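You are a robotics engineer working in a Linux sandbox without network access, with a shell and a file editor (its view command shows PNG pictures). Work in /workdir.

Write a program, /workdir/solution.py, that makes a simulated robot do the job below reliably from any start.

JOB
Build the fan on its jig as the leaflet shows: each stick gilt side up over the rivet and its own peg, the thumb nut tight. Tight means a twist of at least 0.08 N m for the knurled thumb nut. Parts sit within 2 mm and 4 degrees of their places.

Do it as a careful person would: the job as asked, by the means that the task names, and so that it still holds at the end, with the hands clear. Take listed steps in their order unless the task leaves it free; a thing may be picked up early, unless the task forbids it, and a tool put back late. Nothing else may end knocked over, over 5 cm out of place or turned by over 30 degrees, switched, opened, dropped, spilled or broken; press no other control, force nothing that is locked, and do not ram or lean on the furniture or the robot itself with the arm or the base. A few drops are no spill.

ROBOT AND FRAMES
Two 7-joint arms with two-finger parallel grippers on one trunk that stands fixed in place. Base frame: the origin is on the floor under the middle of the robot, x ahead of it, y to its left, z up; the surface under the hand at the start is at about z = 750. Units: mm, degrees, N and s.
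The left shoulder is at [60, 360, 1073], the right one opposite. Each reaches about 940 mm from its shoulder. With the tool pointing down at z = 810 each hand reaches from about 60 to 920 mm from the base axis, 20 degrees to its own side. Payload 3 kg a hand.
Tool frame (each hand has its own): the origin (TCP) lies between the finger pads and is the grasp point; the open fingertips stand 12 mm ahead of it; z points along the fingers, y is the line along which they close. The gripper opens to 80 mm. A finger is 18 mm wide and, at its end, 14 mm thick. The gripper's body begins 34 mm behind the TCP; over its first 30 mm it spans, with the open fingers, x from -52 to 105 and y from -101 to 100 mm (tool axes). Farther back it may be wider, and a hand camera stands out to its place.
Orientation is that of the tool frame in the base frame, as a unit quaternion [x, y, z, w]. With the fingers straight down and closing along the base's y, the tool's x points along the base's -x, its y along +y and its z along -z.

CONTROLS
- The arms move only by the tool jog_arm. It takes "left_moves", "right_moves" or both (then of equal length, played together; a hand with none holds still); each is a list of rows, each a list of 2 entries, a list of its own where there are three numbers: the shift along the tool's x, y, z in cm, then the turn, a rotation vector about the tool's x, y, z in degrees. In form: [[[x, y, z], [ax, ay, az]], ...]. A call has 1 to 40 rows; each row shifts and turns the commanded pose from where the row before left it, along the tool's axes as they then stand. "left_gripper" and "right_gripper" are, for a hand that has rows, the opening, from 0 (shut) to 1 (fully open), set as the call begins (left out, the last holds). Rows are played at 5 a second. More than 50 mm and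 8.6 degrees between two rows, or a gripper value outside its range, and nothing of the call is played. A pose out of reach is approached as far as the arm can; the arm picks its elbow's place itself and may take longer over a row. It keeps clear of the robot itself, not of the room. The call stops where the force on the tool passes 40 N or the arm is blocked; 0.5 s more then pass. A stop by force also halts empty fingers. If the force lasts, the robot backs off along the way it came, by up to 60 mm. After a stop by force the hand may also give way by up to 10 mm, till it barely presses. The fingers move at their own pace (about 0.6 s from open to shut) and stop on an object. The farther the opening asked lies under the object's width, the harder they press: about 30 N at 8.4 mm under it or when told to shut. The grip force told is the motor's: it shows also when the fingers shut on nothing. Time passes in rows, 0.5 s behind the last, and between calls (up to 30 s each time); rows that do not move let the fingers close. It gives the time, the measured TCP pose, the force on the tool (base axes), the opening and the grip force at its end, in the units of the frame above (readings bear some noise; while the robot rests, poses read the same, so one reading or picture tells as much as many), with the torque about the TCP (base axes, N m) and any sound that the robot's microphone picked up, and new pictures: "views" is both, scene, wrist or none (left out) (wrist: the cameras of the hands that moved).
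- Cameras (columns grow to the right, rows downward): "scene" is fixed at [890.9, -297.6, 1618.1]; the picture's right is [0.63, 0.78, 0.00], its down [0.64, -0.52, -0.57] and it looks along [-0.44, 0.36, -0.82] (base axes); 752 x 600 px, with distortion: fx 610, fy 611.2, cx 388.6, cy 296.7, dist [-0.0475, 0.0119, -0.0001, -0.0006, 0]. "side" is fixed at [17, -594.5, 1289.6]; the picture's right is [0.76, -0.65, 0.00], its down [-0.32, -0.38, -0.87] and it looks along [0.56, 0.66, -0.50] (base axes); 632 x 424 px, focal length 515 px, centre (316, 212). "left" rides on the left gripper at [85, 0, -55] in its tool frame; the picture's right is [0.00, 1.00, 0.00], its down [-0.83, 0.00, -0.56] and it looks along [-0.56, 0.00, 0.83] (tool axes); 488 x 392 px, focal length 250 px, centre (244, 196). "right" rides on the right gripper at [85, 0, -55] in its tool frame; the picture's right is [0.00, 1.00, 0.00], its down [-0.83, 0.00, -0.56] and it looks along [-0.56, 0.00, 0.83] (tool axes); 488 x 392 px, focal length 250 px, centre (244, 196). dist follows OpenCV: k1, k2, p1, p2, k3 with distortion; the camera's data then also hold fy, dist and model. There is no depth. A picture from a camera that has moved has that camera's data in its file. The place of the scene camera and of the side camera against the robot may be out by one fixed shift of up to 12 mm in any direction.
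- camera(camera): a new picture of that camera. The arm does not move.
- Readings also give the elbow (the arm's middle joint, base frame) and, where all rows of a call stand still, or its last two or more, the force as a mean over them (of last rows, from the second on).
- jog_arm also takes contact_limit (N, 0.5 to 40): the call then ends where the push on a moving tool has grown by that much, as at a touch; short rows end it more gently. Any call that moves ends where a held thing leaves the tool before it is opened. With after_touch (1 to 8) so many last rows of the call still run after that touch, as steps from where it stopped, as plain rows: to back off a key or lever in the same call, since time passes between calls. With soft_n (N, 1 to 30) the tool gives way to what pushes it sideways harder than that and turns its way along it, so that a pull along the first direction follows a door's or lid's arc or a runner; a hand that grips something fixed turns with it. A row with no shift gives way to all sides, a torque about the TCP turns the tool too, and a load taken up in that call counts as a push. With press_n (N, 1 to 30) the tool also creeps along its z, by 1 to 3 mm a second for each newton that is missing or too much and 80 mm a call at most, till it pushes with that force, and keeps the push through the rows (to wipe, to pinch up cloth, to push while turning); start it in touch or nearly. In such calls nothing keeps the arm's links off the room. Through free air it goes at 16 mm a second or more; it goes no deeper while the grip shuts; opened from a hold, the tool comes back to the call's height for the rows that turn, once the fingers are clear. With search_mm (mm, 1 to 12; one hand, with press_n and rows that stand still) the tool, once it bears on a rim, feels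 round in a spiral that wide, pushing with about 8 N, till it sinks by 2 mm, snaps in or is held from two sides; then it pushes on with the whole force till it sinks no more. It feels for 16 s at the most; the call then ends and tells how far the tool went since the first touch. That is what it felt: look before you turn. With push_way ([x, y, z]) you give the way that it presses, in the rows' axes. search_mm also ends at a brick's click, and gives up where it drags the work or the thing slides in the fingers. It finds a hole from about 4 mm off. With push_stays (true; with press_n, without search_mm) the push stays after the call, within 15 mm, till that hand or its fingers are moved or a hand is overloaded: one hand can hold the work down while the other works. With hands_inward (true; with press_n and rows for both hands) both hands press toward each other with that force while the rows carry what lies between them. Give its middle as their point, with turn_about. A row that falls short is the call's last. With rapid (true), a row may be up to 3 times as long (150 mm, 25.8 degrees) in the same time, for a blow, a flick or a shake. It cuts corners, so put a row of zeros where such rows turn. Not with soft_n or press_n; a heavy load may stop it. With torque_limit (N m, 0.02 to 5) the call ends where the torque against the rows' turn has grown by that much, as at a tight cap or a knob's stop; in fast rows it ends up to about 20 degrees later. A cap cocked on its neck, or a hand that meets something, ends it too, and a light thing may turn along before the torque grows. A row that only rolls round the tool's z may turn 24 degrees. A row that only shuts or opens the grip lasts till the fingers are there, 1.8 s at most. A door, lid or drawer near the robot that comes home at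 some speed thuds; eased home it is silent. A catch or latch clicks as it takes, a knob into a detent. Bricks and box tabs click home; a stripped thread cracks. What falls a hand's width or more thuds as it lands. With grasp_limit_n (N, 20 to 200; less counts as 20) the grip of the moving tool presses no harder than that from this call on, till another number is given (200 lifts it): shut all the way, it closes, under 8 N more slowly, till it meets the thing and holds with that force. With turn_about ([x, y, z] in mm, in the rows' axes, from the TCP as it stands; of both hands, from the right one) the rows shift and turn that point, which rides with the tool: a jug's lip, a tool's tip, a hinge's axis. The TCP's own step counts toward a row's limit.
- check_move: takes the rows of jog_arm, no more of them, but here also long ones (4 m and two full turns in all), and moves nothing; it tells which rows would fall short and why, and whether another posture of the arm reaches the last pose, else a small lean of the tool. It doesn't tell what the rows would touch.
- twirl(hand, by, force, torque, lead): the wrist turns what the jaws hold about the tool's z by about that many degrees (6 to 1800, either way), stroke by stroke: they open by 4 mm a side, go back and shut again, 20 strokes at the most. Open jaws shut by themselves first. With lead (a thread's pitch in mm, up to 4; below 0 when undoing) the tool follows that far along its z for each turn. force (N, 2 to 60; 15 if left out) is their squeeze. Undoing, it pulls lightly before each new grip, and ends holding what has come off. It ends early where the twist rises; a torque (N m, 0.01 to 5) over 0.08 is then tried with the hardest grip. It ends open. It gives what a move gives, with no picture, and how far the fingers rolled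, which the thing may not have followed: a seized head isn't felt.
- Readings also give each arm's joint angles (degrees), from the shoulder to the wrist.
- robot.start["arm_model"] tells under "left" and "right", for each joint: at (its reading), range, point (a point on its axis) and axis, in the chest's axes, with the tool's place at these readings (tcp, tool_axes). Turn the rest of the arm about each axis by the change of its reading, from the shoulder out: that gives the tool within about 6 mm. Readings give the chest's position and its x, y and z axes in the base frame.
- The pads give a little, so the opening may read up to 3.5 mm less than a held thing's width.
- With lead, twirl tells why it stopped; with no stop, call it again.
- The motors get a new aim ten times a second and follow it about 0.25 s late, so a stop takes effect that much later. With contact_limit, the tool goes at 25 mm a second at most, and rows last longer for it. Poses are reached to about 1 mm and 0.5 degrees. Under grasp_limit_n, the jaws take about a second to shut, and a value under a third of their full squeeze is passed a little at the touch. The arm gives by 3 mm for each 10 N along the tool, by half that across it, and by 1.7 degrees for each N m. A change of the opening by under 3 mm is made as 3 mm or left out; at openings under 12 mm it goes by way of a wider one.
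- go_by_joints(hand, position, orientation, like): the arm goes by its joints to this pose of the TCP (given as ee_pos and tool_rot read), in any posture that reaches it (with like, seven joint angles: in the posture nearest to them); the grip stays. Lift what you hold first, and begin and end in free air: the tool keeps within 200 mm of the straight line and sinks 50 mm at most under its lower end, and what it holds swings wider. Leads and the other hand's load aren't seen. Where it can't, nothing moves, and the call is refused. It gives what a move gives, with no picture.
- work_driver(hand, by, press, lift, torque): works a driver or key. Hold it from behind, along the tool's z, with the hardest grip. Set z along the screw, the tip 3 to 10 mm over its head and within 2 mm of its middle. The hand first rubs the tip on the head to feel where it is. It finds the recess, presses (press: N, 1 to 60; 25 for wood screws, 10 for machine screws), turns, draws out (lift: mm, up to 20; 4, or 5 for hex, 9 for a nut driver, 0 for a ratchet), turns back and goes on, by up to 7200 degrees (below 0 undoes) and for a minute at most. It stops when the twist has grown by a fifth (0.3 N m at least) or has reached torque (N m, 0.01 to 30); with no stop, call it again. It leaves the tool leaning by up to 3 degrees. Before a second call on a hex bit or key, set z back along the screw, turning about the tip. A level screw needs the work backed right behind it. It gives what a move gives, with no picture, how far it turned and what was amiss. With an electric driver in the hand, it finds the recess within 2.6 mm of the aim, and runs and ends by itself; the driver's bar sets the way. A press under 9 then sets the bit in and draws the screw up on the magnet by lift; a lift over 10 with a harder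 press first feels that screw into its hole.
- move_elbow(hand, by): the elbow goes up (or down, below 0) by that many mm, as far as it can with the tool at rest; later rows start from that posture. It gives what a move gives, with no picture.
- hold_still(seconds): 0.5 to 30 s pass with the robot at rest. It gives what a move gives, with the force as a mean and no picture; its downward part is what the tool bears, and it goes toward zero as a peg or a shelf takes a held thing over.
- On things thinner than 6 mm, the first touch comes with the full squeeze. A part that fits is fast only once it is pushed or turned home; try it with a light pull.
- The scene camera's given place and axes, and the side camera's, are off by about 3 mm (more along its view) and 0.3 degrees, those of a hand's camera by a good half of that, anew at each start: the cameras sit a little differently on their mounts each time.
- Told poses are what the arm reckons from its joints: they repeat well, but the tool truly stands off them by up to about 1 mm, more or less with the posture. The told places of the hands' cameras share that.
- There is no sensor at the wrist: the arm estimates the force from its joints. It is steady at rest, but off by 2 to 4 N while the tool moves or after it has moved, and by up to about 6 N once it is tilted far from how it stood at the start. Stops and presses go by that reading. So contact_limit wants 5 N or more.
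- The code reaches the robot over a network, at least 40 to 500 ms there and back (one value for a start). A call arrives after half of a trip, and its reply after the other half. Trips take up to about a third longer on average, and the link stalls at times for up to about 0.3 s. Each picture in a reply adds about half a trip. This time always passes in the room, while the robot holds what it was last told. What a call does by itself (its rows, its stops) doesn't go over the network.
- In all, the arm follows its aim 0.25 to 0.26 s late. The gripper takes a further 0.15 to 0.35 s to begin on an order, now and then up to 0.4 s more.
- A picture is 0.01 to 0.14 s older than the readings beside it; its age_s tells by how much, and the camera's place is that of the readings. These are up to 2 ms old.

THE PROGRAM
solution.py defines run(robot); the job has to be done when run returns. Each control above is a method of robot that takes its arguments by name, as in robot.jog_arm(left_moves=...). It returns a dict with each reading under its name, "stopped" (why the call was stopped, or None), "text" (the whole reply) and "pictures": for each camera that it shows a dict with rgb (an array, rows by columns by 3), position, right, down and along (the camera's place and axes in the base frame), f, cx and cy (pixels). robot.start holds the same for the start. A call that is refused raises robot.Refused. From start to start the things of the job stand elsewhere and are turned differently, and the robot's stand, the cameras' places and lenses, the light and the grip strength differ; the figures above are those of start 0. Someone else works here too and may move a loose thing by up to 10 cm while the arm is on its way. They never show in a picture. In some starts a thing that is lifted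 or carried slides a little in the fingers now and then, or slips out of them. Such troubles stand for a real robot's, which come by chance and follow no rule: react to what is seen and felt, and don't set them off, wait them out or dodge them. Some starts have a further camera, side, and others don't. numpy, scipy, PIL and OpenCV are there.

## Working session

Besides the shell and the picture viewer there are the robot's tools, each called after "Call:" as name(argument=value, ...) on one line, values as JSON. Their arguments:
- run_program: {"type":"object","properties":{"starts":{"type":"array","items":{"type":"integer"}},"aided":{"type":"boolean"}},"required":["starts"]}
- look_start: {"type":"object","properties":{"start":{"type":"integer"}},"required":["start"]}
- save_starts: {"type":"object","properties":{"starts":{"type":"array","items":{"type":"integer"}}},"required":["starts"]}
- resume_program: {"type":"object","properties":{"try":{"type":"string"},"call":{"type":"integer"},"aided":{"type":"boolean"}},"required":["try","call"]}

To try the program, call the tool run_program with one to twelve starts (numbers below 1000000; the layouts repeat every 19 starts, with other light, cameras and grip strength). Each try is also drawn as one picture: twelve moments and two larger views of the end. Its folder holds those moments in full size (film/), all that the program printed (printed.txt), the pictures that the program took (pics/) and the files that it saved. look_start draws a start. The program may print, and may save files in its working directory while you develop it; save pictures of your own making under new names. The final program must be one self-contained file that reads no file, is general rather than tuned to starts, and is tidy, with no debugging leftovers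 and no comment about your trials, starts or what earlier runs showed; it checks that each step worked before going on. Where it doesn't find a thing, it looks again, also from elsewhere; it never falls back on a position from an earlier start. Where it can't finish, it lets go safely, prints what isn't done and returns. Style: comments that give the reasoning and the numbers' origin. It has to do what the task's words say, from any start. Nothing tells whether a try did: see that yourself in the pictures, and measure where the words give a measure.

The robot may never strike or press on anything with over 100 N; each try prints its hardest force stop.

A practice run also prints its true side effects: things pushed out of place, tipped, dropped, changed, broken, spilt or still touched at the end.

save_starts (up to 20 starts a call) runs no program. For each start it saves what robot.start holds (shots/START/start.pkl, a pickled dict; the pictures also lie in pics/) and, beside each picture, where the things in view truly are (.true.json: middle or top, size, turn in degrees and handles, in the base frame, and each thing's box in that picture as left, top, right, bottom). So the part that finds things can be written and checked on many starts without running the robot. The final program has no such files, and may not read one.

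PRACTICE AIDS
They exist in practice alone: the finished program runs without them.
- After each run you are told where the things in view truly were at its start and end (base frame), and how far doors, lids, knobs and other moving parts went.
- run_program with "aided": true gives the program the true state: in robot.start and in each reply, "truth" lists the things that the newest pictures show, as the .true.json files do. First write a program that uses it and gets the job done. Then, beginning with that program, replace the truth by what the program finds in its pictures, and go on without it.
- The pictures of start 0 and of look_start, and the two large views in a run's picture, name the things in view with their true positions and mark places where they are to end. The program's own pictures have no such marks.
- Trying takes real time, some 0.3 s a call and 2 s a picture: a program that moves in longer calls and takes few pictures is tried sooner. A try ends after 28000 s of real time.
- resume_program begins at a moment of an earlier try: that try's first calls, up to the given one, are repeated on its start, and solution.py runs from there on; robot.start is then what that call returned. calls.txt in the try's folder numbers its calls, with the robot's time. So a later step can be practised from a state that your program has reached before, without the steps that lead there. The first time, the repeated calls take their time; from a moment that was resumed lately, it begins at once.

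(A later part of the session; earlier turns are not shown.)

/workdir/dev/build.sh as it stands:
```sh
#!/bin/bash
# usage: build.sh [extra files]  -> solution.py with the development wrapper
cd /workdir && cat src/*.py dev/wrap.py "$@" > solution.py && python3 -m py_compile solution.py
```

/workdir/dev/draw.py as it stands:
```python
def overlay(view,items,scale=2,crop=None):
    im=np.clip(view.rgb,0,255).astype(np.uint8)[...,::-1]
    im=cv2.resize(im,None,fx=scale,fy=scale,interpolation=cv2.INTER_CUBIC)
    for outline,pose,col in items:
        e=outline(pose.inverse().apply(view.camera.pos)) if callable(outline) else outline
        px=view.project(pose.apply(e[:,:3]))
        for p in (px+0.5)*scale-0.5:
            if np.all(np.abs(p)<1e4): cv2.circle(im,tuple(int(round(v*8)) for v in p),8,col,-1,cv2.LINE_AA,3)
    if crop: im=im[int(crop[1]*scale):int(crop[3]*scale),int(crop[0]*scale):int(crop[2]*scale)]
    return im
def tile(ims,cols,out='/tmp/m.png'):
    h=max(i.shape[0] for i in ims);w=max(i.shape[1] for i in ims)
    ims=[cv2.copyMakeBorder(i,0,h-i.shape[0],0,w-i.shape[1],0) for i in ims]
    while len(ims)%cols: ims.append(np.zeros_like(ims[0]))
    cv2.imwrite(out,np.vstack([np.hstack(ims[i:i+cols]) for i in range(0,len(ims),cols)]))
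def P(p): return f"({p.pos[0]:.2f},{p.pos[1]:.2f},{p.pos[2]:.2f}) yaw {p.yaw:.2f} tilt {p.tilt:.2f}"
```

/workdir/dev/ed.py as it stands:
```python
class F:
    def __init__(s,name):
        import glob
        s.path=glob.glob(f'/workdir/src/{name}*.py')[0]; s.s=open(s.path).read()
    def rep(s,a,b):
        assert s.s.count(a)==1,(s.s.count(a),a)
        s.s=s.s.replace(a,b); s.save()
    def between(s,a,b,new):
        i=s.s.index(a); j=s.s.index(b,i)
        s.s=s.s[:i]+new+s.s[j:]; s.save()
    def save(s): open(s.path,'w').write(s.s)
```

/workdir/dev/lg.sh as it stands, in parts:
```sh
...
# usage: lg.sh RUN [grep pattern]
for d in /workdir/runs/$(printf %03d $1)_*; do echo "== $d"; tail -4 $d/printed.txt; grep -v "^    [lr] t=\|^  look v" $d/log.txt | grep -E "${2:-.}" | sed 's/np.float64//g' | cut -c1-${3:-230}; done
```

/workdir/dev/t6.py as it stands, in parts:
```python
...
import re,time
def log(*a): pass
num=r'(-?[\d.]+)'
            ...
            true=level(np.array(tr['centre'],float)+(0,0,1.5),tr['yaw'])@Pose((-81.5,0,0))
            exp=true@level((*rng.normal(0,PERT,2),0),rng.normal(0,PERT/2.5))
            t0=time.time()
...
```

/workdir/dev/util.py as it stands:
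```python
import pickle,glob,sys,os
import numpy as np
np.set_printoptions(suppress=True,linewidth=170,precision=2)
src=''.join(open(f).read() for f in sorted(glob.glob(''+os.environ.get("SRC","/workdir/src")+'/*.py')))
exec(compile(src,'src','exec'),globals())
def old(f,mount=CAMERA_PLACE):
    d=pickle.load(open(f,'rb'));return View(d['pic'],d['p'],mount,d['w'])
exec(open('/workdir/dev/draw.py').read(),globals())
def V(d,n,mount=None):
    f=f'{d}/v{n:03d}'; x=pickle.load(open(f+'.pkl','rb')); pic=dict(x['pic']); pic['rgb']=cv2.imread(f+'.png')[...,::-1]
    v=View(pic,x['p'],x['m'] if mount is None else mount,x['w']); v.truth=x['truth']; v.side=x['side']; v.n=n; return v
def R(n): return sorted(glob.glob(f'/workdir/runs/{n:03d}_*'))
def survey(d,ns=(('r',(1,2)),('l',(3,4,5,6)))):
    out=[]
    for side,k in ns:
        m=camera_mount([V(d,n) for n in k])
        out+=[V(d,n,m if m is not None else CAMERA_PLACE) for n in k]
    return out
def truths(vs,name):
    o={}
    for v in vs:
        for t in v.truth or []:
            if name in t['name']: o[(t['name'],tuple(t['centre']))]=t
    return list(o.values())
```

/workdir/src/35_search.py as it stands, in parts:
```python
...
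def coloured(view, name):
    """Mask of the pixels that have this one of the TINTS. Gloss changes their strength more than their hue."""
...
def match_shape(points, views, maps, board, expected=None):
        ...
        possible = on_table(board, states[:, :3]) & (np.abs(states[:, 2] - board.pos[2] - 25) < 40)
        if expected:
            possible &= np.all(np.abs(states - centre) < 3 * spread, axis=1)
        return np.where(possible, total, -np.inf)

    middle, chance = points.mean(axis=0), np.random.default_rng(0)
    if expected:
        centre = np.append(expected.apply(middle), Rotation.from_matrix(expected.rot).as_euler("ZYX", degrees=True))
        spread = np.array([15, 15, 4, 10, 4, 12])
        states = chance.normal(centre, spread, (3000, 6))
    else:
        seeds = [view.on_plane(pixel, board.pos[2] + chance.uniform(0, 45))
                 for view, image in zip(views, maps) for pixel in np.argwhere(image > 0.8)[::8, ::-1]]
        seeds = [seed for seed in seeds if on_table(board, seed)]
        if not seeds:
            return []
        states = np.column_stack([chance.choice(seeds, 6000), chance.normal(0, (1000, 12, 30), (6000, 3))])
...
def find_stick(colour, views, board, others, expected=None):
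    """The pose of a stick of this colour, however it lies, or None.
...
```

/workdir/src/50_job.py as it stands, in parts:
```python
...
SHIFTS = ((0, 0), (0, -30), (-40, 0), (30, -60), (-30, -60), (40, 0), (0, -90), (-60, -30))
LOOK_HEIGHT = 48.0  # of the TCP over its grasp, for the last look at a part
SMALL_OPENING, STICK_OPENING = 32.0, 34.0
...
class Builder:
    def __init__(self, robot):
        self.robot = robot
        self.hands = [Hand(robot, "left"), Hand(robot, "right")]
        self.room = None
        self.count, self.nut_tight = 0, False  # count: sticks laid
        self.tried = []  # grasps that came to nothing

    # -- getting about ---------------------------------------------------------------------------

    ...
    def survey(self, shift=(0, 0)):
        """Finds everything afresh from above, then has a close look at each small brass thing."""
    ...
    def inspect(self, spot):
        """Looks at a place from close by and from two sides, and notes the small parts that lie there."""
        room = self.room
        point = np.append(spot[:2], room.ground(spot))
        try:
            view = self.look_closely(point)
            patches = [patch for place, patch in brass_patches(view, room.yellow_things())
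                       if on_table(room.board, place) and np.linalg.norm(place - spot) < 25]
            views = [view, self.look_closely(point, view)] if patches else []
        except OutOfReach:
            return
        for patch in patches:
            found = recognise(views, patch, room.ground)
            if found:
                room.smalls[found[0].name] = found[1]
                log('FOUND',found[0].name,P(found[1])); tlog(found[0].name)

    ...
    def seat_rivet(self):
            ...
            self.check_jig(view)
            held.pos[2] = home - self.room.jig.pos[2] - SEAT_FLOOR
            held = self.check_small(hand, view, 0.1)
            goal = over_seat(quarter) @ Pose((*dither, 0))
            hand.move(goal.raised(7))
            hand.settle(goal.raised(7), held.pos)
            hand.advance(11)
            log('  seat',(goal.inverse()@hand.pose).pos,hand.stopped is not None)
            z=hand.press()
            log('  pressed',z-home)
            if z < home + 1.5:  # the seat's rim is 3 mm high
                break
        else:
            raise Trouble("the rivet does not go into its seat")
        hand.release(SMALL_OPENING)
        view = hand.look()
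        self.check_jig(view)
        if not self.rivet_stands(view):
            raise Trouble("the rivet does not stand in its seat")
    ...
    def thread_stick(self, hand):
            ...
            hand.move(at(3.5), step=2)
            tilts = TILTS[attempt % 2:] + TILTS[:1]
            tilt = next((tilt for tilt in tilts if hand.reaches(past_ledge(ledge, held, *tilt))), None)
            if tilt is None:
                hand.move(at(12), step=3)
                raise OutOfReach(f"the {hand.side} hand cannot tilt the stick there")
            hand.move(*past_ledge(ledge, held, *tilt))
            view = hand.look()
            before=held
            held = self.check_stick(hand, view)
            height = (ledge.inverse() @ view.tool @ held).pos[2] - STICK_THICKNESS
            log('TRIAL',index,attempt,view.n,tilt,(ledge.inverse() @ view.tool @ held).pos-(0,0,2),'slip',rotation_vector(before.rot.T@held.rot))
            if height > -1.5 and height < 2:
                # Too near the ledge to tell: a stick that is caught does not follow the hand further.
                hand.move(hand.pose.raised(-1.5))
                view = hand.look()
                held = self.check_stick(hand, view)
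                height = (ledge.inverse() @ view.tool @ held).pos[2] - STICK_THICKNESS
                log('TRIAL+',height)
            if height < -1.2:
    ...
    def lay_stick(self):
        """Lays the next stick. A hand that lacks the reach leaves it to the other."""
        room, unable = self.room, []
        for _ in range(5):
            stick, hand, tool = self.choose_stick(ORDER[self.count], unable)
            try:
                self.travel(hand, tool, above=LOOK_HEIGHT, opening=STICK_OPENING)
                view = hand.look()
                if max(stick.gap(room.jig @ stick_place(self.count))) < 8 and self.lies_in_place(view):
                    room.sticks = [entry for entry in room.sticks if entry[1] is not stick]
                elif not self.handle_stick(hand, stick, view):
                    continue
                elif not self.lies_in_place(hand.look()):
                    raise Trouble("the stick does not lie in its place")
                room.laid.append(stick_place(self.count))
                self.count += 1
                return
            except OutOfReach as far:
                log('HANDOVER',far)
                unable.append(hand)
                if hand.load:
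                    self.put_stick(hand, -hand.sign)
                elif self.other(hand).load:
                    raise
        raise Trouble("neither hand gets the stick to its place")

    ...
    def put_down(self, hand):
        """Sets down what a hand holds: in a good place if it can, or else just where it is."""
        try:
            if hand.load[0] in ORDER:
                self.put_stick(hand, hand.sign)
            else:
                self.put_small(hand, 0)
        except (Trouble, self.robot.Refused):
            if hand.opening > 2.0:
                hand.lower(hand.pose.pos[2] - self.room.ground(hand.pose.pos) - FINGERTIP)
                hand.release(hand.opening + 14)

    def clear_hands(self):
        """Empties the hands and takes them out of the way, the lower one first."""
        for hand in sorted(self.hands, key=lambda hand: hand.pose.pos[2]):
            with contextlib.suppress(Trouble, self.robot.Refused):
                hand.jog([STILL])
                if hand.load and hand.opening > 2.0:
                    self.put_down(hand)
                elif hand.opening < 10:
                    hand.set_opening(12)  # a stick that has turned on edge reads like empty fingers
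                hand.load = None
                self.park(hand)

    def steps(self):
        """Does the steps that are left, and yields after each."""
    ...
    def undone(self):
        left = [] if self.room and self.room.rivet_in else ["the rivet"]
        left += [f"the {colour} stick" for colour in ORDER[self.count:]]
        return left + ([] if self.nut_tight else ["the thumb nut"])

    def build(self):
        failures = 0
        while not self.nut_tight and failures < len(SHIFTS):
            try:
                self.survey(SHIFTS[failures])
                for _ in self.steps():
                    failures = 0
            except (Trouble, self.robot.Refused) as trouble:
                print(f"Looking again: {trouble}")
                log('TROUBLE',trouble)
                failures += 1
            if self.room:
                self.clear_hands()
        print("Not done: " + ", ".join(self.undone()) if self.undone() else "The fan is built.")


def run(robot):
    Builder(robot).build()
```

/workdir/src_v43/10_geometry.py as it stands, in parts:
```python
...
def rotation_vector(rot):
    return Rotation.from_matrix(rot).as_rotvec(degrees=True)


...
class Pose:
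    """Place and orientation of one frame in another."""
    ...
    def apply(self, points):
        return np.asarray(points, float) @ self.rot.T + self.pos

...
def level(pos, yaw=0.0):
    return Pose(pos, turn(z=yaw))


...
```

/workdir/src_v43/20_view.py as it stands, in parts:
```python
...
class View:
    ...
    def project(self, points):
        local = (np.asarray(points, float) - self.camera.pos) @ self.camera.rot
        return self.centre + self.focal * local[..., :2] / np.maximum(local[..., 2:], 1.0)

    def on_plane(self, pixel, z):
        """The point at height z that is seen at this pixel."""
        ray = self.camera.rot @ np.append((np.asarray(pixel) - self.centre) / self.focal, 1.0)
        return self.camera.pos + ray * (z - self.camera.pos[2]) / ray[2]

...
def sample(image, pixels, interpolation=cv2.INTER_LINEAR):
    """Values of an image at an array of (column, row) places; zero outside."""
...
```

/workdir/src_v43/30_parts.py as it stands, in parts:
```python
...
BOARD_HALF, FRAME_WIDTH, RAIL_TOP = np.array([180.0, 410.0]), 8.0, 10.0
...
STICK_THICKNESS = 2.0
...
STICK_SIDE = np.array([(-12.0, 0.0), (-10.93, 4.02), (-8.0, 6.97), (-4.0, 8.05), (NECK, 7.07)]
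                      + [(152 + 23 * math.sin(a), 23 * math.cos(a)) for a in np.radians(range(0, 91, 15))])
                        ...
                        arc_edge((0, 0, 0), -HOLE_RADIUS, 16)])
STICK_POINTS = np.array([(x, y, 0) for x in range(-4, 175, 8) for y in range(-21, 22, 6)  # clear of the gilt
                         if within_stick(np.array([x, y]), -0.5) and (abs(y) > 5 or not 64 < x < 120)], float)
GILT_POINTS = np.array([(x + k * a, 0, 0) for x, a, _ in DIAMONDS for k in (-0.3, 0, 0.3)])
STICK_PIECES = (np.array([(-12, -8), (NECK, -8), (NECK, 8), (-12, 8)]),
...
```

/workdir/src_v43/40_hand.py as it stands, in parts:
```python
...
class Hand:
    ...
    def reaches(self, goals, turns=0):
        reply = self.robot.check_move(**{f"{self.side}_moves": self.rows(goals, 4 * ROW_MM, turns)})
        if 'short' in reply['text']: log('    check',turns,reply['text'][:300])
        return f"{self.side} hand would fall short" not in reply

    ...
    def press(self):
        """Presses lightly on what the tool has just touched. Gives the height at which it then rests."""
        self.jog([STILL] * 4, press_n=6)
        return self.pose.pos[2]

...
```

```bash
cd /workdir; cat > /tmp/e.py <<'EOF'
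exec(open('/workdir/dev/ed.py').read())
f=F('35')
f.rep("spread = np.array([15, 15, 4, 10, 4, 12])","spread = np.array([15, 15, 6, 10, 4, 12])")
f=F('50')
f.rep('''            z=hand.press()
            log('  pressed',z-home)
            if z < home + 1.5:''','''            if hand.press() < home + 1.5:''')
f.rep('''            except OutOfReach as far:
                log('HANDOVER',far)
''','''            except OutOfReach:
                log('HANDOVER',__import__('sys').exc_info()[1])
''')
f.rep('''            before=held
''','''''')
f.rep(''','slip',rotation_vector(before.rot.T@held.rot))''',''')''')
f.between('''    def build(self):''','''def run(robot):''','''    def build(self):
        """After any mishap the hands are emptied, everything is found afresh, and the work goes on from there."""
        failures = 0
        for _ in range(MOST_ROUNDS):
            try:
                self.survey(SHIFTS[failures])
                for _ in self.steps():
                    failures = 0
            except self.mishaps as mishap:
                print(f"Looking again: {mishap}")
                log('TROUBLE',mishap); log(*([] if isinstance(mishap,Trouble) else [__import__('traceback').format_exc()]))
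                failures += 1
            if self.room:
                self.clear_hands()
            if self.nut_tight or failures == len(SHIFTS):
                break
        print("Not done: " + ", ".join(self.undone()) if self.undone() else "The fan is built.")


''')
f.rep('''        self.tried = []  # grasps that came to nothing
''','''        self.tried = []  # grasps that came to nothing
        self.mishaps = Trouble, robot.Refused, ValueError, cv2.error  # the last two: a picture makes no sense
''')
f.rep("        except (Trouble, self.robot.Refused):\n","        except self.mishaps:\n")
f.rep("contextlib.suppress(Trouble, self.robot.Refused)","contextlib.suppress(*self.mishaps)")
f.rep('''LOOK_HEIGHT = 48.0''','''MOST_ROUNDS = 35  # three for each of the eleven parts, and two to spare
LOOK_HEIGHT = 48.0''')
f=F('40')
f.rep("        if 'short' in reply['text']: log('    check',turns,reply['text'][:300])\n","        log(*(['    check',turns,reply['text'][:300]] if 'short' in reply['text'] else []))\n")
EOF
python3 /tmp/e.py
sed -i "s/^def log(\*a):$/def log(*a):\n    if not a: return/" dev/wrap.py
sed -i 's/exp=true@level((\*rng.normal(0,PERT,2),0)/exp=true@level((*rng.normal(0,PERT,2),rng.uniform(-3,11))/' dev/t6.py
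python3 dev/t6.py 1 043_start62 040_start49 037_start64 037_start73 033_start50 & python3 dev/t6.py 10 039_start59 039_start64 033_start44 031_start41 031_start39; wait
```

```text
039_start59 59 guard [-9.64 -0.44  9.57] 2.6 0 [3.65 2.94 7.55]
039_start64 21 guard [-3.79  0.06  2.74] 0.9 0 [-3.78 20.43  9.84]
031_start39 13 guard [-2.14 -0.2   2.71] 0.7 0 [-8.41 -5.06  5.07]
031_start39 21 orange [-10.4    0.31  24.75] 12.8 0 [-3.2 -9.5  4. ]
4 of 42 mean [-0.86 -0.17  1.05  0.78] sd [2.21 0.33 4.02 1.91] 0.4
043_start62 98 purple [0.5  1.05 2.38] 2.6 2 [0.59 0.89 8.02]
040_start49 35 orange [-10.     0.45  23.13] 14.9 0 [-0.35 -1.48  9.4 ]
037_start73 16 guard [-4.77  1.22 12.39] 0.5 0 [-1.18  0.16 10.65]
033_start50 24 orange [-4.53 -0.52 15.99] 9.5 0 [1.83 2.02 5.43]
4 of 60 mean [-0.44  0.02  1.04  0.99] sd [1.57 0.45 3.86 2.29] 0.2
```

```bash
cd /workdir; cat > /tmp/t.py <<'EOF'
exec(open('/workdir/dev/util.py').read())
def log(*a): print(*a)
def P(p): return "None" if p is None else f"({p.pos[0]:.2f},{p.pos[1]:.2f},{p.pos[2]:.2f}) yaw {p.yaw:.2f} tilt {p.tilt:.2f}"
_fo=fit_outline
def fit_outline(o,g,*a,**k):
    r=_fo(o,g,*a,**k); print('     fit',P(g),'->',P(r[0]),round(r[1],2)); return r
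ims=[]
for d,n,colour,off in (('037_start73',16,'guard',(-1.18,0.16,10.65)),('040_start49',35,'orange',(-0.35,-1.48,9.4)),('039_start59',59,'guard',(3.65,2.94,7.55))):
    v=V('runs/'+d,n)
    tr=[t for t in v.truth if colour in t['name'] and 'stick' in t['name']]
    tr=min(tr,key=lambda t:np.linalg.norm(np.array(t['centre'][:2])-v.tool.apply((-37,0,0))[:2]))
    true=level(np.array(tr['centre'],float)+(0,0,1.5),tr['yaw'])@Pose((-81.5,0,0))
    b=[t for t in v.truth if 'board' in t['name']][0]
    print('true',P(true))
    find_stick(colour,[v],level(b['centre']),[],true@Pose(off))
    ims.append(np.vstack([v.rgb[...,::-1].astype(np.uint8),np.dstack([coloured(v,colour)*255]*3).astype(np.uint8)]))
cv2.imwrite('/tmp/m.png',np.hstack(ims))
EOF
python3 /tmp/t.py
```

```text
true (373.00,265.50,771.50) yaw 90.00 tilt 0.00
     fit (371.55,259.26,782.15) yaw 89.25 tilt 0.00 -> (372.41,264.20,771.94) yaw 89.85 tilt 0.54 0.99
  stick guard (371.35,247.93,813.87) yaw 89.25 tilt 11.67 -> (372.41,264.20,771.94) yaw 89.85 tilt 0.54 0.99 0.97 1
true (547.00,315.50,771.50) yaw 90.00 tilt 0.00
     fit (546.35,314.68,780.90) yaw 89.87 tilt 0.00 -> (547.69,311.83,785.42) yaw 90.52 tilt 0.94 0.57
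     fit (547.69,311.83,785.42) yaw 90.52 tilt 0.94 -> (546.46,313.55,780.12) yaw 90.25 tilt 8.29 0.55
     fit (548.48,315.15,780.90) yaw 90.00 tilt 0.00 -> (546.17,312.46,783.98) yaw 89.69 tilt 5.95 0.57
     fit (546.33,299.54,814.97) yaw 89.87 tilt 12.40 -> (546.07,304.22,803.94) yaw 89.65 tilt 15.36 0.58
     fit (546.30,300.57,812.99) yaw 89.31 tilt 11.17 -> (546.41,304.75,803.59) yaw 89.86 tilt 14.45 0.59
     fit (546.33,302.15,808.84) yaw 89.85 tilt 12.81 -> (546.47,305.83,799.77) yaw 89.87 tilt 16.91 0.61
  stick orange (546.33,299.54,814.97) yaw 89.87 tilt 12.40 -> (546.47,305.83,799.77) yaw 89.87 tilt 16.91 0.61 0.84 1
true (379.00,264.50,771.50) yaw 90.00 tilt 0.00
     fit (378.51,257.95,779.05) yaw 89.63 tilt 0.00 -> (379.18,262.41,773.34) yaw 90.24 tilt 0.58 0.9
     fit (379.18,262.41,773.34) yaw 90.24 tilt 0.58 -> (379.22,263.51,772.18) yaw 90.26 tilt 0.41 0.98
     fit (376.06,268.15,779.05) yaw 90.00 tilt 0.00 -> (377.73,261.91,788.79) yaw 89.77 tilt 3.46 0.58
     fit (378.38,248.15,805.48) yaw 89.63 tilt 10.20 -> (378.93,259.44,776.98) yaw 90.07 tilt 1.35 0.86
     fit (378.54,249.24,801.47) yaw 90.16 tilt 7.73 -> (378.93,259.45,776.96) yaw 90.07 tilt 1.34 0.86
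     fit (378.39,249.52,801.93) yaw 89.94 tilt 8.69 -> (378.93,259.45,776.95) yaw 90.07 tilt 1.33 0.86
  stick guard (378.38,248.15,805.48) yaw 89.63 tilt 10.20 -> (379.22,263.51,772.18) yaw 90.26 tilt 0.41 0.98 0.92 1
```

View /tmp/m.png

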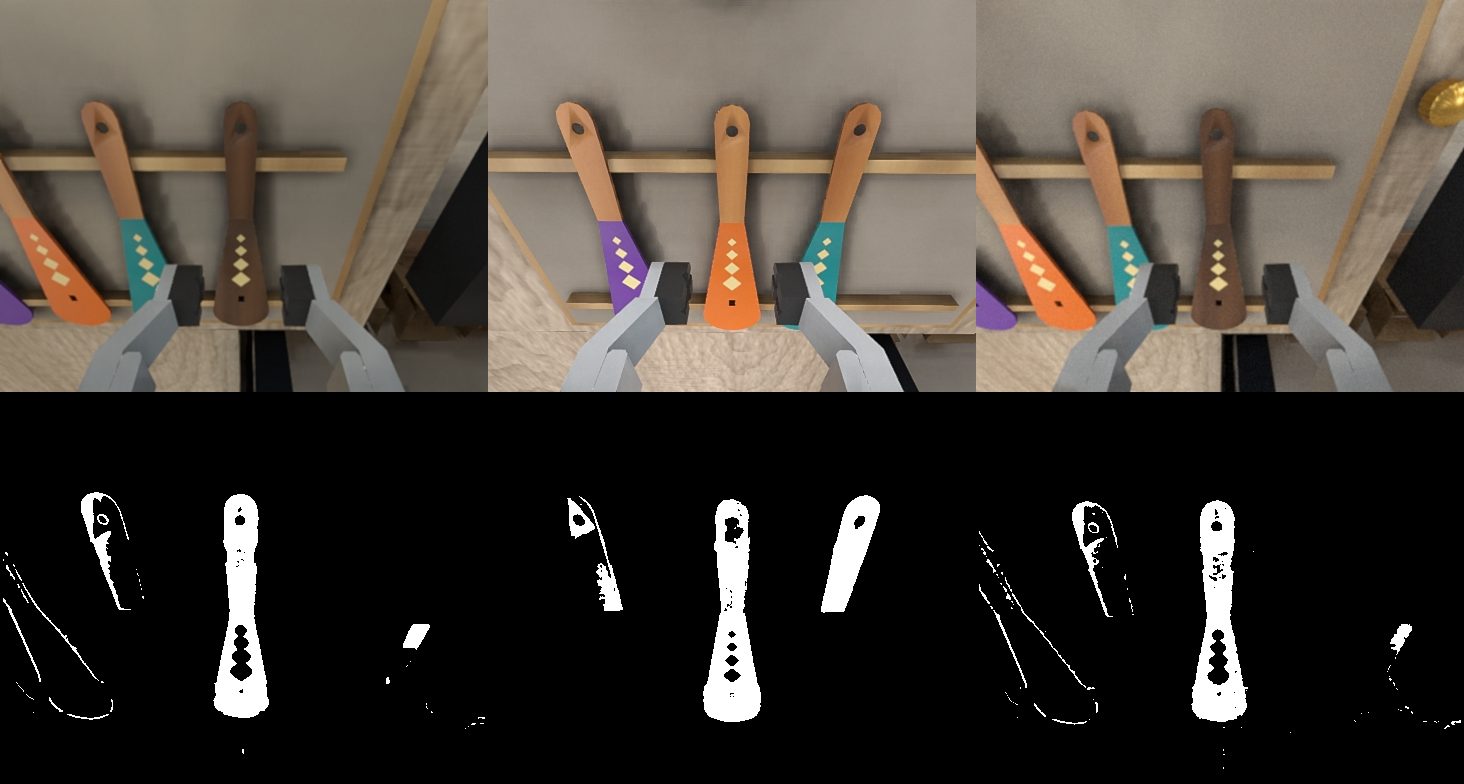

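```bash
cd /workdir; cat > /tmp/e.py <<'EOF'
exec(open('/workdir/dev/ed.py').read())
f=F('35')
f.between('''            depths = np.maximum((places''','''        possible = on_table''','''            sight = view.camera.pos - states[:, :3]
            depth = np.maximum(-sight @ view.camera.rot[:, 2], 50)
            size = np.abs(np.sum(rots[:, :, 2] * sight, axis=1)) * 330 ** 2 / depth ** 3  # 1 in a survey
            total += size * sample(image, view.project(places)).mean(axis=1)
''')
f.between('''    height = expected.apply(middle)[2] if expected''','''    bonus = 0.03''','''    pixel, rails = seen[0].project(guesses[0].apply(middle)), board.pos[2] + RAIL_TOP + STICK_THICKNESS
    flats = [level(seen[0].on_plane(pixel, z), guesses[0].yaw) @ Pose(-middle)
             for z in ([rails, expected.apply(middle)[2]] if expected else [rails])]
    stick, share = max((fit_outline(stick_outline, flat, seen, (4, 4, 2, 1, 0.3, 2)) for flat in flats),
                       key=lambda fit: fit[1])
''')
EOF
python3 /tmp/e.py; rm -rf /tmp/srcB; cp -r src /tmp/srcB
python3 - <<'EOF'
p='/tmp/srcB/30_parts.py'; s=open(p).read()
a=s.index('STICK_POINTS = '); b=s.index('GILT_POINTS = ')
s=s[:a]+'''STICK_POINTS = np.array([(x, k * np.interp(x, *STICK_SIDE.T), 0) for x in range(-9, 175, 7)
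                         for k in ((-0.85, -0.5, 0, 0.5, 0.85) if x > 120 else (-0.85, 0.85) if x > 64
                                   else (-0.8, 0, 0.8))])  # clear of the gilt
'''+s[b:]
open(p,'w').write(s)
EOF
A="043_start62 040_start49 037_start64 037_start73 033_start50"; B="039_start59 039_start64 033_start44 031_start41 031_start39"
(python3 dev/t6.py 1 $A;  python3 dev/t6.py 10 $B $A) > /tmp/a1 & (SRC=/tmp/srcB python3 dev/t6.py 1 $A; SRC=/tmp/srcB python3 dev/t6.py 10 $B $A) > /tmp/b1; wait; tail -20 /tmp/a1 /tmp/b1 2>/dev/null || (cat /tmp/a1; echo; cat /tmp/b1)
```

```text
043_start62 98 purple None [0.59 0.89 8.02]
1 of 60 mean [-0.13  0.    0.08  0.56] sd [0.54 0.4  0.47 0.81] 0.2
031_start41 12 guard [  0.83  -1.9  -18.93] 8.0 0 [ 8.84  6.8  -0.7 ]
043_start62 19 yellow None [-0.3   1.74  3.91]
043_start62 70 teal None [11.1   1.68  8.08]
043_start62 85 blue None [-9.69 -2.96  4.41]
043_start62 98 purple [-2.71  1.    5.65] 3.3 2 [-4.38 -2.07 -0.84]
040_start49 94 purple None [ 8.61 -0.4   5.63]
6 of 102 mean [-0.2  -0.1  -0.06  0.48] sd [0.61 0.43 2.03 0.83] 0.2

043_start62 98 purple None [0.59 0.89 8.02]
1 of 60 mean [-0.12  0.    0.07  0.53] sd [0.53 0.4  0.42 0.78] 0.2
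043_start62 70 teal None [11.1   1.68  8.08]
043_start62 98 purple [-3.61  0.98  6.6 ] 3.5 2 [-4.38 -2.07 -0.84]
040_start49 94 purple None [ 8.61 -0.4   5.63]
3 of 102 mean [-0.21 -0.07  0.13  0.43] sd [0.65 0.39 0.76 0.43] 0.2
```

```bash
cd /workdir; cp /tmp/srcB/30_parts.py src/30_parts.py; export OMP_NUM_THREADS=1 OPENBLAS_NUM_THREADS=1; (timeout 570 python3 dev/t2.py '043*' '040_start49' '03[0-3]*' > /tmp/a1 2>&1) & timeout 570 python3 dev/t2.py '039*' '038_start62' '037*' '036*' '035_start54' > /tmp/b1 2>&1; wait; python3 - <<'EOF'
import re
n=0
for f in ('/tmp/a1','/tmp/b1'):
    head=''
    for l in open(f):
        if not l.startswith('      '):
            head=l[:22]; n+=1
            if 'MISS' in l or 'EXC' in l: print(l[:200].rstrip())
        else:
            m=re.search(r'err \[(.*?)\] yaw (\S+)/(\S+) tilt (\d+)/(\d+)',l); e=[abs(float(x)) for x in m[1].split()]
            t=int(m[5]); t=min(t,180-t)
            if max(e)>3 or abs(int(m[4])-t)>4: print(head,l[:140].strip())
print(n)
EOF
```

```text
/043_start62 11 0 10s  red err [ 0.05 -0.46  0.45] yaw 42/42.0 tilt 8/0 [0.67, 0.74, 4]
/043_start62 20 0 9s m red err [ 0.1  -0.65  1.94] yaw 42/42.0 tilt 8/0 [0.82, 0.74, 2]
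/043_start62 20 0 9s m orange err [-0.45  0.09  2.88] yaw 28/28.0 tilt 13/0 [0.65, 0.55, 2]
/043_start62 20 0 9s m guard err [-0.4   0.15  0.17] yaw 56/56.0 tilt 10/0 [0.98, 0.98, 2] [0.71, 0.54, 4]
/040_start49 1 0 9s mi guard err [-0.29 -1.86  2.42] yaw 90/90.0 tilt 8/0 [0.96, 0.93, 4] [0.74, 0.9, 4]
/030_start42 1 0 9s mi guard err [-1.02 -1.04  0.76] yaw 90/90.0 tilt 8/0 [0.96, 0.95, 4] [0.89, 0.85, 2]
/033_start50 1 0 8s mi guard err [-1.42 -1.14  6.57] yaw -90/-90.0 tilt 4/0 [0.99, 0.95, 4] [0.95, 0.94, 4]
/033_start50 41 2 8s m yellow err [-1.85 -1.26 -3.12] yaw -88/-90.0 tilt 7/0 [0.76, 0.96, 2]
/039_start59 63 0 8s m yellow err [-1.88 -2.27 -1.19] yaw -86/-90.0 tilt 12/0 [0.88, 0.97, 2]
/038_start62 1 0 8s mi guard err [-0.1  -0.   -0.09] yaw 90/90.0 tilt 18/0 [0.96, 0.99, 2] [0.93, 0.83, 2]
/035_start54 160 3 6s  yellow err [-1.61 -1.2  -0.34] yaw 104/104.0 tilt 10/4 [0.91, 0.99, 4]
103
```

```bash
cd /workdir; cat > src/00_head.py <<'EOF'
"""Builds the fan on its jig: the rivet, the nine sticks in the leaflet's order, then the thumb nut.

All seeing is done with the hand cameras, as the fixed ones are too coarse for a 6 mm hole. A survey
from above finds the board, the jig and the loose parts. Each part is then looked at from close by
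before it is taken, in the fingers together with the place that it goes to, and after it is let go.
Whenever a check fails, the hands are emptied, the survey is made again, and the work goes on.

Lengths are in mm and angles in degrees.
"""

import collections
import contextlib
import copy
import itertools
import math
import re

import cv2
import numpy as np
from scipy.optimize import least_squares
from scipy.spatial.transform import Rotation

EOF
dev/build.sh; cp -r src src_v44; ls runs/037_start64 | grep -v "^v[0-9]"
```

```text
calls.txt
film
film.png
log.txt
pics
printed.txt
solution.py
```

Call:
run_program(starts=[76,78,80,84])

```text
start 76: the program ran to its end; ended at 939 s after 453 calls; force stops 0; side effects: none; picture: runs/044_start76/film.png
truly, at the start (base frame, mm): fan jig middle [493.0, 100.0, 780.0], turned -90.0 degrees; fan rivet middle [336.0, 104.0, 775.0], turned -54.0 degrees; fan guard stick middle [373.0, 397.0, 770.0], turned 90.0 degrees; red fan stick middle [538.0, -196.0, 770.0], turned -90.0 degrees; orange fan stick middle [503.0, 397.0, 770.0], turned 90.0 degrees; yellow fan stick middle [343.0, -196.0, 770.0], turned -90.0 degrees; green fan stick middle [603.0, -196.0, 770.0], turned -90.0 degrees; teal fan stick middle [438.0, 397.0, 770.0], turned 90.0 degrees; blue fan stick middle [408.0, -196.0, 770.0], turned -90.0 degrees; purple fan stick middle [568.0, 397.0, 770.0], turned 90.0 degrees; fan guard stick middle [473.0, -196.0, 770.0], turned -90.0 degrees; knurled thumb nut middle [326.0, 275.0, 766.0], turned 4.0 degrees; fan kit board middle [468.0, 100.0, 759.0], turned -90.0 degrees; fan leaflet middle [766.0, 92.0, 883.0], turned -89.0 degrees
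truly, at the end (base frame, mm): fan jig middle [493.0, 100.0, 780.0], turned -90.0 degrees; fan rivet middle [413.0, 100.0, 789.0], turned -90.0 degrees; fan guard stick middle [458.0, 167.0, 779.0], turned 56.0 degrees; red fan stick middle [473.0, 154.0, 781.0], turned 42.0 degrees; orange fan stick middle [485.0, 138.0, 783.0], turned 28.0 degrees; yellow fan stick middle [492.0, 119.0, 785.0], turned 14.0 degrees; green fan stick middle [494.0, 100.0, 787.0], turned 0.0 degrees; teal fan stick middle [491.0, 80.0, 789.0], turned -14.0 degrees; blue fan stick middle [436.0, -29.0, 765.0], turned -53.0 degrees; purple fan stick middle [568.0, 396.0, 770.0], turned 90.0 degrees; fan guard stick middle [473.0, -196.0, 770.0], turned -90.0 degrees; knurled thumb nut middle [326.0, 275.0, 766.0], turned 4.0 degrees
Looking again: the left hand was stopped in row 4 (left hand): the held thing left the tool; the commanded pose is now the measured one
Looking again: the left hand was stopped in row 6 (left hand): the held thing left the tool; the commanded pose is now the measured one
Looking again: the left hand was stopped in row 10 (left hand): the held thing left the tool; the commanded pose is now the measured one
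Looking again: the blue stick is not where it was
Looking again: no blue stick is to be seen within reach
Looking again: no blue stick is to be seen within reach
Looking again: no blue stick is to be seen within reach
Looking again: no blue stick is to be seen within reach
Not done: the blue stick, the purple stick, the guard stick, the thumb nut

start 78: the program ran to its end; ended at 794 s after 355 calls; force stops 0; side effects: none; picture: runs/044_start78/film.png
truly, at the start (base frame, mm): fan jig middle [493.0, 50.0, 780.0], turned -90.0 degrees; fan rivet middle [361.0, -35.0, 775.0], turned -177.0 degrees; fan guard stick middle [373.0, 347.0, 770.0], turned 90.0 degrees; red fan stick middle [538.0, -246.0, 770.0], turned -90.0 degrees; orange fan stick middle [503.0, 347.0, 770.0], turned 90.0 degrees; yellow fan stick middle [343.0, -246.0, 770.0], turned -90.0 degrees; green fan stick middle [603.0, -246.0, 770.0], turned -90.0 degrees; teal fan stick middle [438.0, 347.0, 770.0], turned 90.0 degrees; blue fan stick middle [408.0, -246.0, 770.0], turned -90.0 degrees; purple fan stick middle [568.0, 347.0, 770.0], turned 90.0 degrees; fan guard stick middle [473.0, -246.0, 770.0], turned -90.0 degrees; knurled thumb nut middle [267.0, 253.0, 757.0], turned 113.0 degrees; fan leaflet middle [779.0, 34.0, 883.0], turned -86.0 degrees; fan kit board middle [468.0, 50.0, 759.0], turned -90.0 degrees
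truly, at the end (base frame, mm): fan jig middle [493.0, 50.0, 780.0], turned -90.0 degrees; fan rivet middle [413.0, 50.0, 789.0], turned 177.0 degrees; fan guard stick middle [458.0, 118.0, 779.0], turned 56.0 degrees; red fan stick middle [474.0, 104.0, 781.0], turned 42.0 degrees; orange fan stick middle [485.0, 88.0, 783.0], turned 28.0 degrees; yellow fan stick middle [492.0, 69.0, 785.0], turned 14.0 degrees; green fan stick middle [494.0, 50.0, 787.0], turned 0.0 degrees; teal fan stick middle [492.0, 30.0, 789.0], turned -14.0 degrees; blue fan stick middle [485.0, 12.0, 791.0], turned -28.0 degrees; purple fan stick middle [474.0, -5.0, 793.0], turned -42.0 degrees; fan guard stick middle [459.0, -17.0, 795.0], turned -56.0 degrees; knurled thumb nut middle [413.0, 50.0, 805.0], turned 39.0 degrees
The fan is built.

start 80: the program ran to its end; ended at 743 s after 371 calls; force stops 0; side effects: none; picture: runs/044_start80/film.png
truly, at the start (base frame, mm): fan jig middle [493.0, 100.0, 780.0], turned -90.0 degrees; fan rivet middle [294.0, 210.0, 775.0], turned 16.0 degrees; fan guard stick middle [373.0, 397.0, 770.0], turned 90.0 degrees; red fan stick middle [538.0, -196.0, 770.0], turned -90.0 degrees; orange fan stick middle [503.0, 397.0, 770.0], turned 90.0 degrees; yellow fan stick middle [343.0, -196.0, 770.0], turned -90.0 degrees; green fan stick middle [603.0, -196.0, 770.0], turned -90.0 degrees; teal fan stick middle [438.0, 397.0, 770.0], turned 90.0 degrees; blue fan stick middle [408.0, -196.0, 770.0], turned -90.0 degrees; purple fan stick middle [568.0, 397.0, 770.0], turned 90.0 degrees; fan guard stick middle [473.0, -196.0, 770.0], turned -90.0 degrees; knurled thumb nut middle [308.0, 252.0, 766.0], turned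 75.0 degrees; fan kit board middle [468.0, 100.0, 759.0], turned -90.0 degrees; fan leaflet middle [792.0, 51.0, 883.0], turned -94.0 degrees
truly, at the end (base frame, mm): fan jig middle [493.0, 100.0, 780.0], turned -90.0 degrees; fan rivet middle [413.0, 100.0, 789.0], turned -4.0 degrees; fan guard stick middle [458.0, 168.0, 779.0], turned 56.0 degrees; red fan stick middle [474.0, 154.0, 781.0], turned 42.0 degrees; orange fan stick middle [485.0, 139.0, 783.0], turned 28.0 degrees; yellow fan stick middle [492.0, 120.0, 785.0], turned 14.0 degrees; green fan stick middle [495.0, 100.0, 787.0], turned 0.0 degrees; teal fan stick middle [492.0, 80.0, 789.0], turned -14.0 degrees; blue fan stick middle [485.0, 62.0, 791.0], turned -28.0 degrees; purple fan stick middle [474.0, 46.0, 793.0], turned -42.0 degrees; fan guard stick middle [459.0, 33.0, 795.0], turned -56.0 degrees; knurled thumb nut middle [413.0, 100.0, 805.0], turned 61.0 degrees
The fan is built.

start 84: the program ran to its end; ended at 959 s after 417 calls; force stops 0; side effects: none; picture: runs/044_start84/film.png
truly, at the start (base frame, mm): fan jig middle [543.0, 100.0, 780.0], turned -90.0 degrees; fan rivet middle [347.0, 225.0, 775.0], turned -91.0 degrees; fan guard stick middle [423.0, 397.0, 770.0], turned 90.0 degrees; red fan stick middle [588.0, -196.0, 770.0], turned -90.0 degrees; orange fan stick middle [553.0, 397.0, 770.0], turned 90.0 degrees; yellow fan stick middle [393.0, -196.0, 770.0], turned -90.0 degrees; green fan stick middle [653.0, -196.0, 770.0], turned -90.0 degrees; teal fan stick middle [488.0, 397.0, 770.0], turned 90.0 degrees; blue fan stick middle [458.0, -196.0, 770.0], turned -90.0 degrees; purple fan stick middle [618.0, 397.0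, 770.0], turned 90.0 degrees; fan guard stick middle [523.0, -196.0, 770.0], turned -90.0 degrees; knurled thumb nut middle [326.0, 133.0, 760.0], turned 74.0 degrees; fan kit board middle [518.0, 100.0, 759.0], turned -90.0 degrees; fan leaflet middle [824.0, 89.0, 883.0], turned -93.0 degrees
truly, at the end (base frame, mm): fan jig middle [543.0, 100.0, 780.0], turned -90.0 degrees; fan rivet middle [463.0, 100.0, 789.0], turned -94.0 degrees; fan guard stick middle [509.0, 168.0, 779.0], turned 56.0 degrees; red fan stick middle [524.0, 154.0, 781.0], turned 42.0 degrees; orange fan stick middle [535.0, 138.0, 783.0], turned 28.0 degrees; yellow fan stick middle [542.0, 119.0, 785.0], turned 14.0 degrees; green fan stick middle [545.0, 100.0, 787.0], turned 0.0 degrees; teal fan stick middle [542.0, 80.0, 789.0], turned -14.0 degrees; blue fan stick middle [536.0, 62.0, 791.0], turned -28.0 degrees; purple fan stick middle [524.0, 45.0, 793.0], turned -42.0 degrees; fan guard stick middle [509.0, 32.0, 795.0], turned -56.0 degrees; knurled thumb nut middle [463.0, 100.0, 805.0], turned -152.0 degrees; label roll middle [320.0, 870.0, 925.0], turned 90.0 degrees
Looking again: the left hand was stopped in row 4 (left hand): the held thing left the tool; the commanded pose is now the measured one
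The fan is built.
```

```bash
cd /workdir; sed 's/np.float64//g' runs/044_start76/log.txt > /tmp/l; grep -n "TROUBLE\|^STICK\|grasp\|LAID\|PUTBACK\|HANDOVER\|stick blue\|left the tool" /tmp/l | cut -c1-230 | tail -42
```

```text
209:STICK yellow left (342.84,-115.29,771.78) yaw -89.97 tilt 0.52
210:  grasp [43.96 -0.07  8.3 ] (342.87,-159.29,779.89) yaw 90.03 tilt 180.00 ((34.80440677966102), (14.804406779661019), 3.7, True, 43.0) 0.9230769230769231
239:LAID 3 (-0.27,0.12,-0.03) yaw -0.17 tilt 0.01 [-0.27 -0.27 -0.04] 0.94
244:STICK green left (603.07,-115.24,772.05) yaw -89.93 tilt 0.32
245:  grasp [ 43.97 -10.03   8.26] (593.12,-159.25,780.19) yaw 90.07 tilt 180.00 ((44.80440677966102), (14.804406779661019), 3.7, True, 41.0) 0.9230769230769231
272:LAID 4 (-0.23,0.33,0.02) yaw -0.07 tilt 0.02 [-0.23  0.18  0.04] 0.95
277:STICK teal left (438.81,314.99,771.85) yaw 90.06 tilt 0.38
278:  grasp [43.95 -0.02  8.3 ] (438.77,358.99,779.88) yaw -89.94 tilt 180.00 ((34.80440677966102), (14.804406779661019), 3.7, True, 43.0) 0.9230769230769231
305:LAID 5 (-0.43,0.11,0.02) yaw -0.15 tilt 0.03 [-0.44 -0.24  0.09] 0.92
309:  stick blue (408.32,-108.18,776.44) yaw -90.06 tilt 1.15 -> (408.09,-115.27,772.01) yaw -89.96 tilt 0.28 1.0 0.95 1
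310:STICK blue left (408.09,-115.27,772.01) yaw -89.96 tilt 0.28
311:  grasp [43.96 -0.02  8.3 ] (408.13,-159.27,780.12) yaw 90.04 tilt 180.00 ((34.80440677966102), (14.804406779661019), 3.7, True, 43.0) 0.6923076923076923
318:    l t=425.0 [ 417.3 -120.1  827.2] h -79.7 sw [-0.03 -0.32] w 0.0 gf 26.5 f [ 1.2 -1.4  2.7] q [ 27  33  26 116 -24  36 -11] stopped in row 4 (left hand): the held thing left the tool; the commanded pose is now the measured 
319:TROUBLE the left hand was stopped in row 4 (left hand): the held thing left the tool; the commanded pose is now the measured one
342:  stick blue (412.87,-110.29,772.28) yaw -92.27 tilt 6.14 -> (411.25,-111.13,773.15) yaw -91.82 tilt 0.68 0.81 0.97 4
359:  stick blue (410.76,-101.03,781.07) yaw -91.07 tilt 2.15 -> (410.92,-110.10,772.15) yaw -91.42 tilt 0.29 1.0 0.92 1
360:STICK blue left (410.92,-110.10,772.15) yaw -91.42 tilt 0.29
361:  grasp [43.96 -0.02  8.3 ] (409.83,-154.09,780.24) yaw 88.58 tilt 180.00 ((34.80440677966102), (14.804406779661019), 3.7, True, 43.0) 0.7692307692307693
368:    l t=510.0 [433.1 -60.7 827.3] h -64.7 sw [ 0.22 -0.13] w 0.0 gf 26.6 f [ 0.6 -1.5  4.2] q [ 29  27  19 124 -17  31  -5] stopped in row 6 (left hand): the held thing left the tool; the commanded pose is now the measured one
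369:TROUBLE the left hand was stopped in row 6 (left hand): the held thing left the tool; the commanded pose is now the measured one
392:  stick blue (412.59,-54.07,783.12) yaw -81.38 tilt 7.99 -> (411.08,-55.14,781.42) yaw -81.02 tilt 7.18 0.78 0.98 4
409:  stick blue (411.13,-47.90,787.73) yaw -80.90 tilt 7.70 -> (412.04,-54.10,782.76) yaw -81.08 tilt 7.01 0.98 0.97 1
410:STICK blue left (412.04,-54.10,782.76) yaw -81.08 tilt 7.01
411:  grasp [44.    0.11  5.99] (418.92,-97.96,783.39) yaw 98.92 tilt 173.07 ((34.80440677966102), (14.804406779661019), 6.010005699499331, False, 41.0) 0.6153846153846154
422:PUTBACK blue (437.62,314.15,770.72) yaw 90.08 tilt 0.03 76.40134196603437 [ 0.97 -0.47 -0.01]
423:    l t=598.2 [426.2  47.7 837.9] h -26.4 sw [-0.21  4.9 ] w 0.0 gf 26.1 f [-0.8 -1.1  2.1] q [ 30  16  10 138  -2  32  15] stopped in row 10 (left hand): the held thing left the tool; the commanded pose is now the measured on
424:TROUBLE the left hand was stopped in row 10 (left hand): the held thing left the tool; the commanded pose is now the measured one
447:  stick blue (386.23,35.08,762.90) yaw -46.00 tilt 27.95 -> (385.90,34.15,765.32) yaw -46.55 tilt 34.73 0.92 0.97 4
463:  stick blue (383.49,38.83,767.81) yaw -45.87 tilt 27.49 -> (387.15,34.16,764.76) yaw -46.38 tilt 34.96 0.97 0.95 1
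464:STICK blue right (387.15,34.16,764.76) yaw -46.38 tilt 34.96
465:  grasp [160.79   8.97  12.88] (497.40,-81.51,788.54) yaw 133.62 tilt 180.00 ((53.478620665574596), 0.0, (9.332277249665935), False, (22.132277249665936)) 0.7692307692307693
471:PUTBACK blue (602.70,-116.31,771.01) yaw -90.00 tilt 0.04 82.7275077977855 [90.  0.  0.]
480:STICK blue left None
481:TROUBLE the blue stick is not where it was
503:  stick blue (385.74,35.32,760.17) yaw -52.16 tilt 13.94 -> (385.65,34.45,763.70) yaw -52.78 tilt 22.81 0.91 0.98 4
516:TROUBLE no blue stick is to be seen within reach
538:  stick blue (384.90,34.57,759.97) yaw -51.79 tilt 14.81 -> (385.66,34.27,763.99) yaw -52.77 tilt 22.58 0.89 0.97 4
551:TROUBLE no blue stick is to be seen within reach
573:  stick blue (385.51,35.61,759.29) yaw -52.37 tilt 15.13 -> (385.44,34.71,764.22) yaw -52.99 tilt 23.19 0.88 0.95 4
586:TROUBLE no blue stick is to be seen within reach
608:  stick blue (385.40,34.42,758.22) yaw -51.58 tilt 14.48 -> (385.05,35.05,764.02) yaw -52.86 tilt 22.86 0.88 0.94 4
621:TROUBLE no blue stick is to be seen within reach
```

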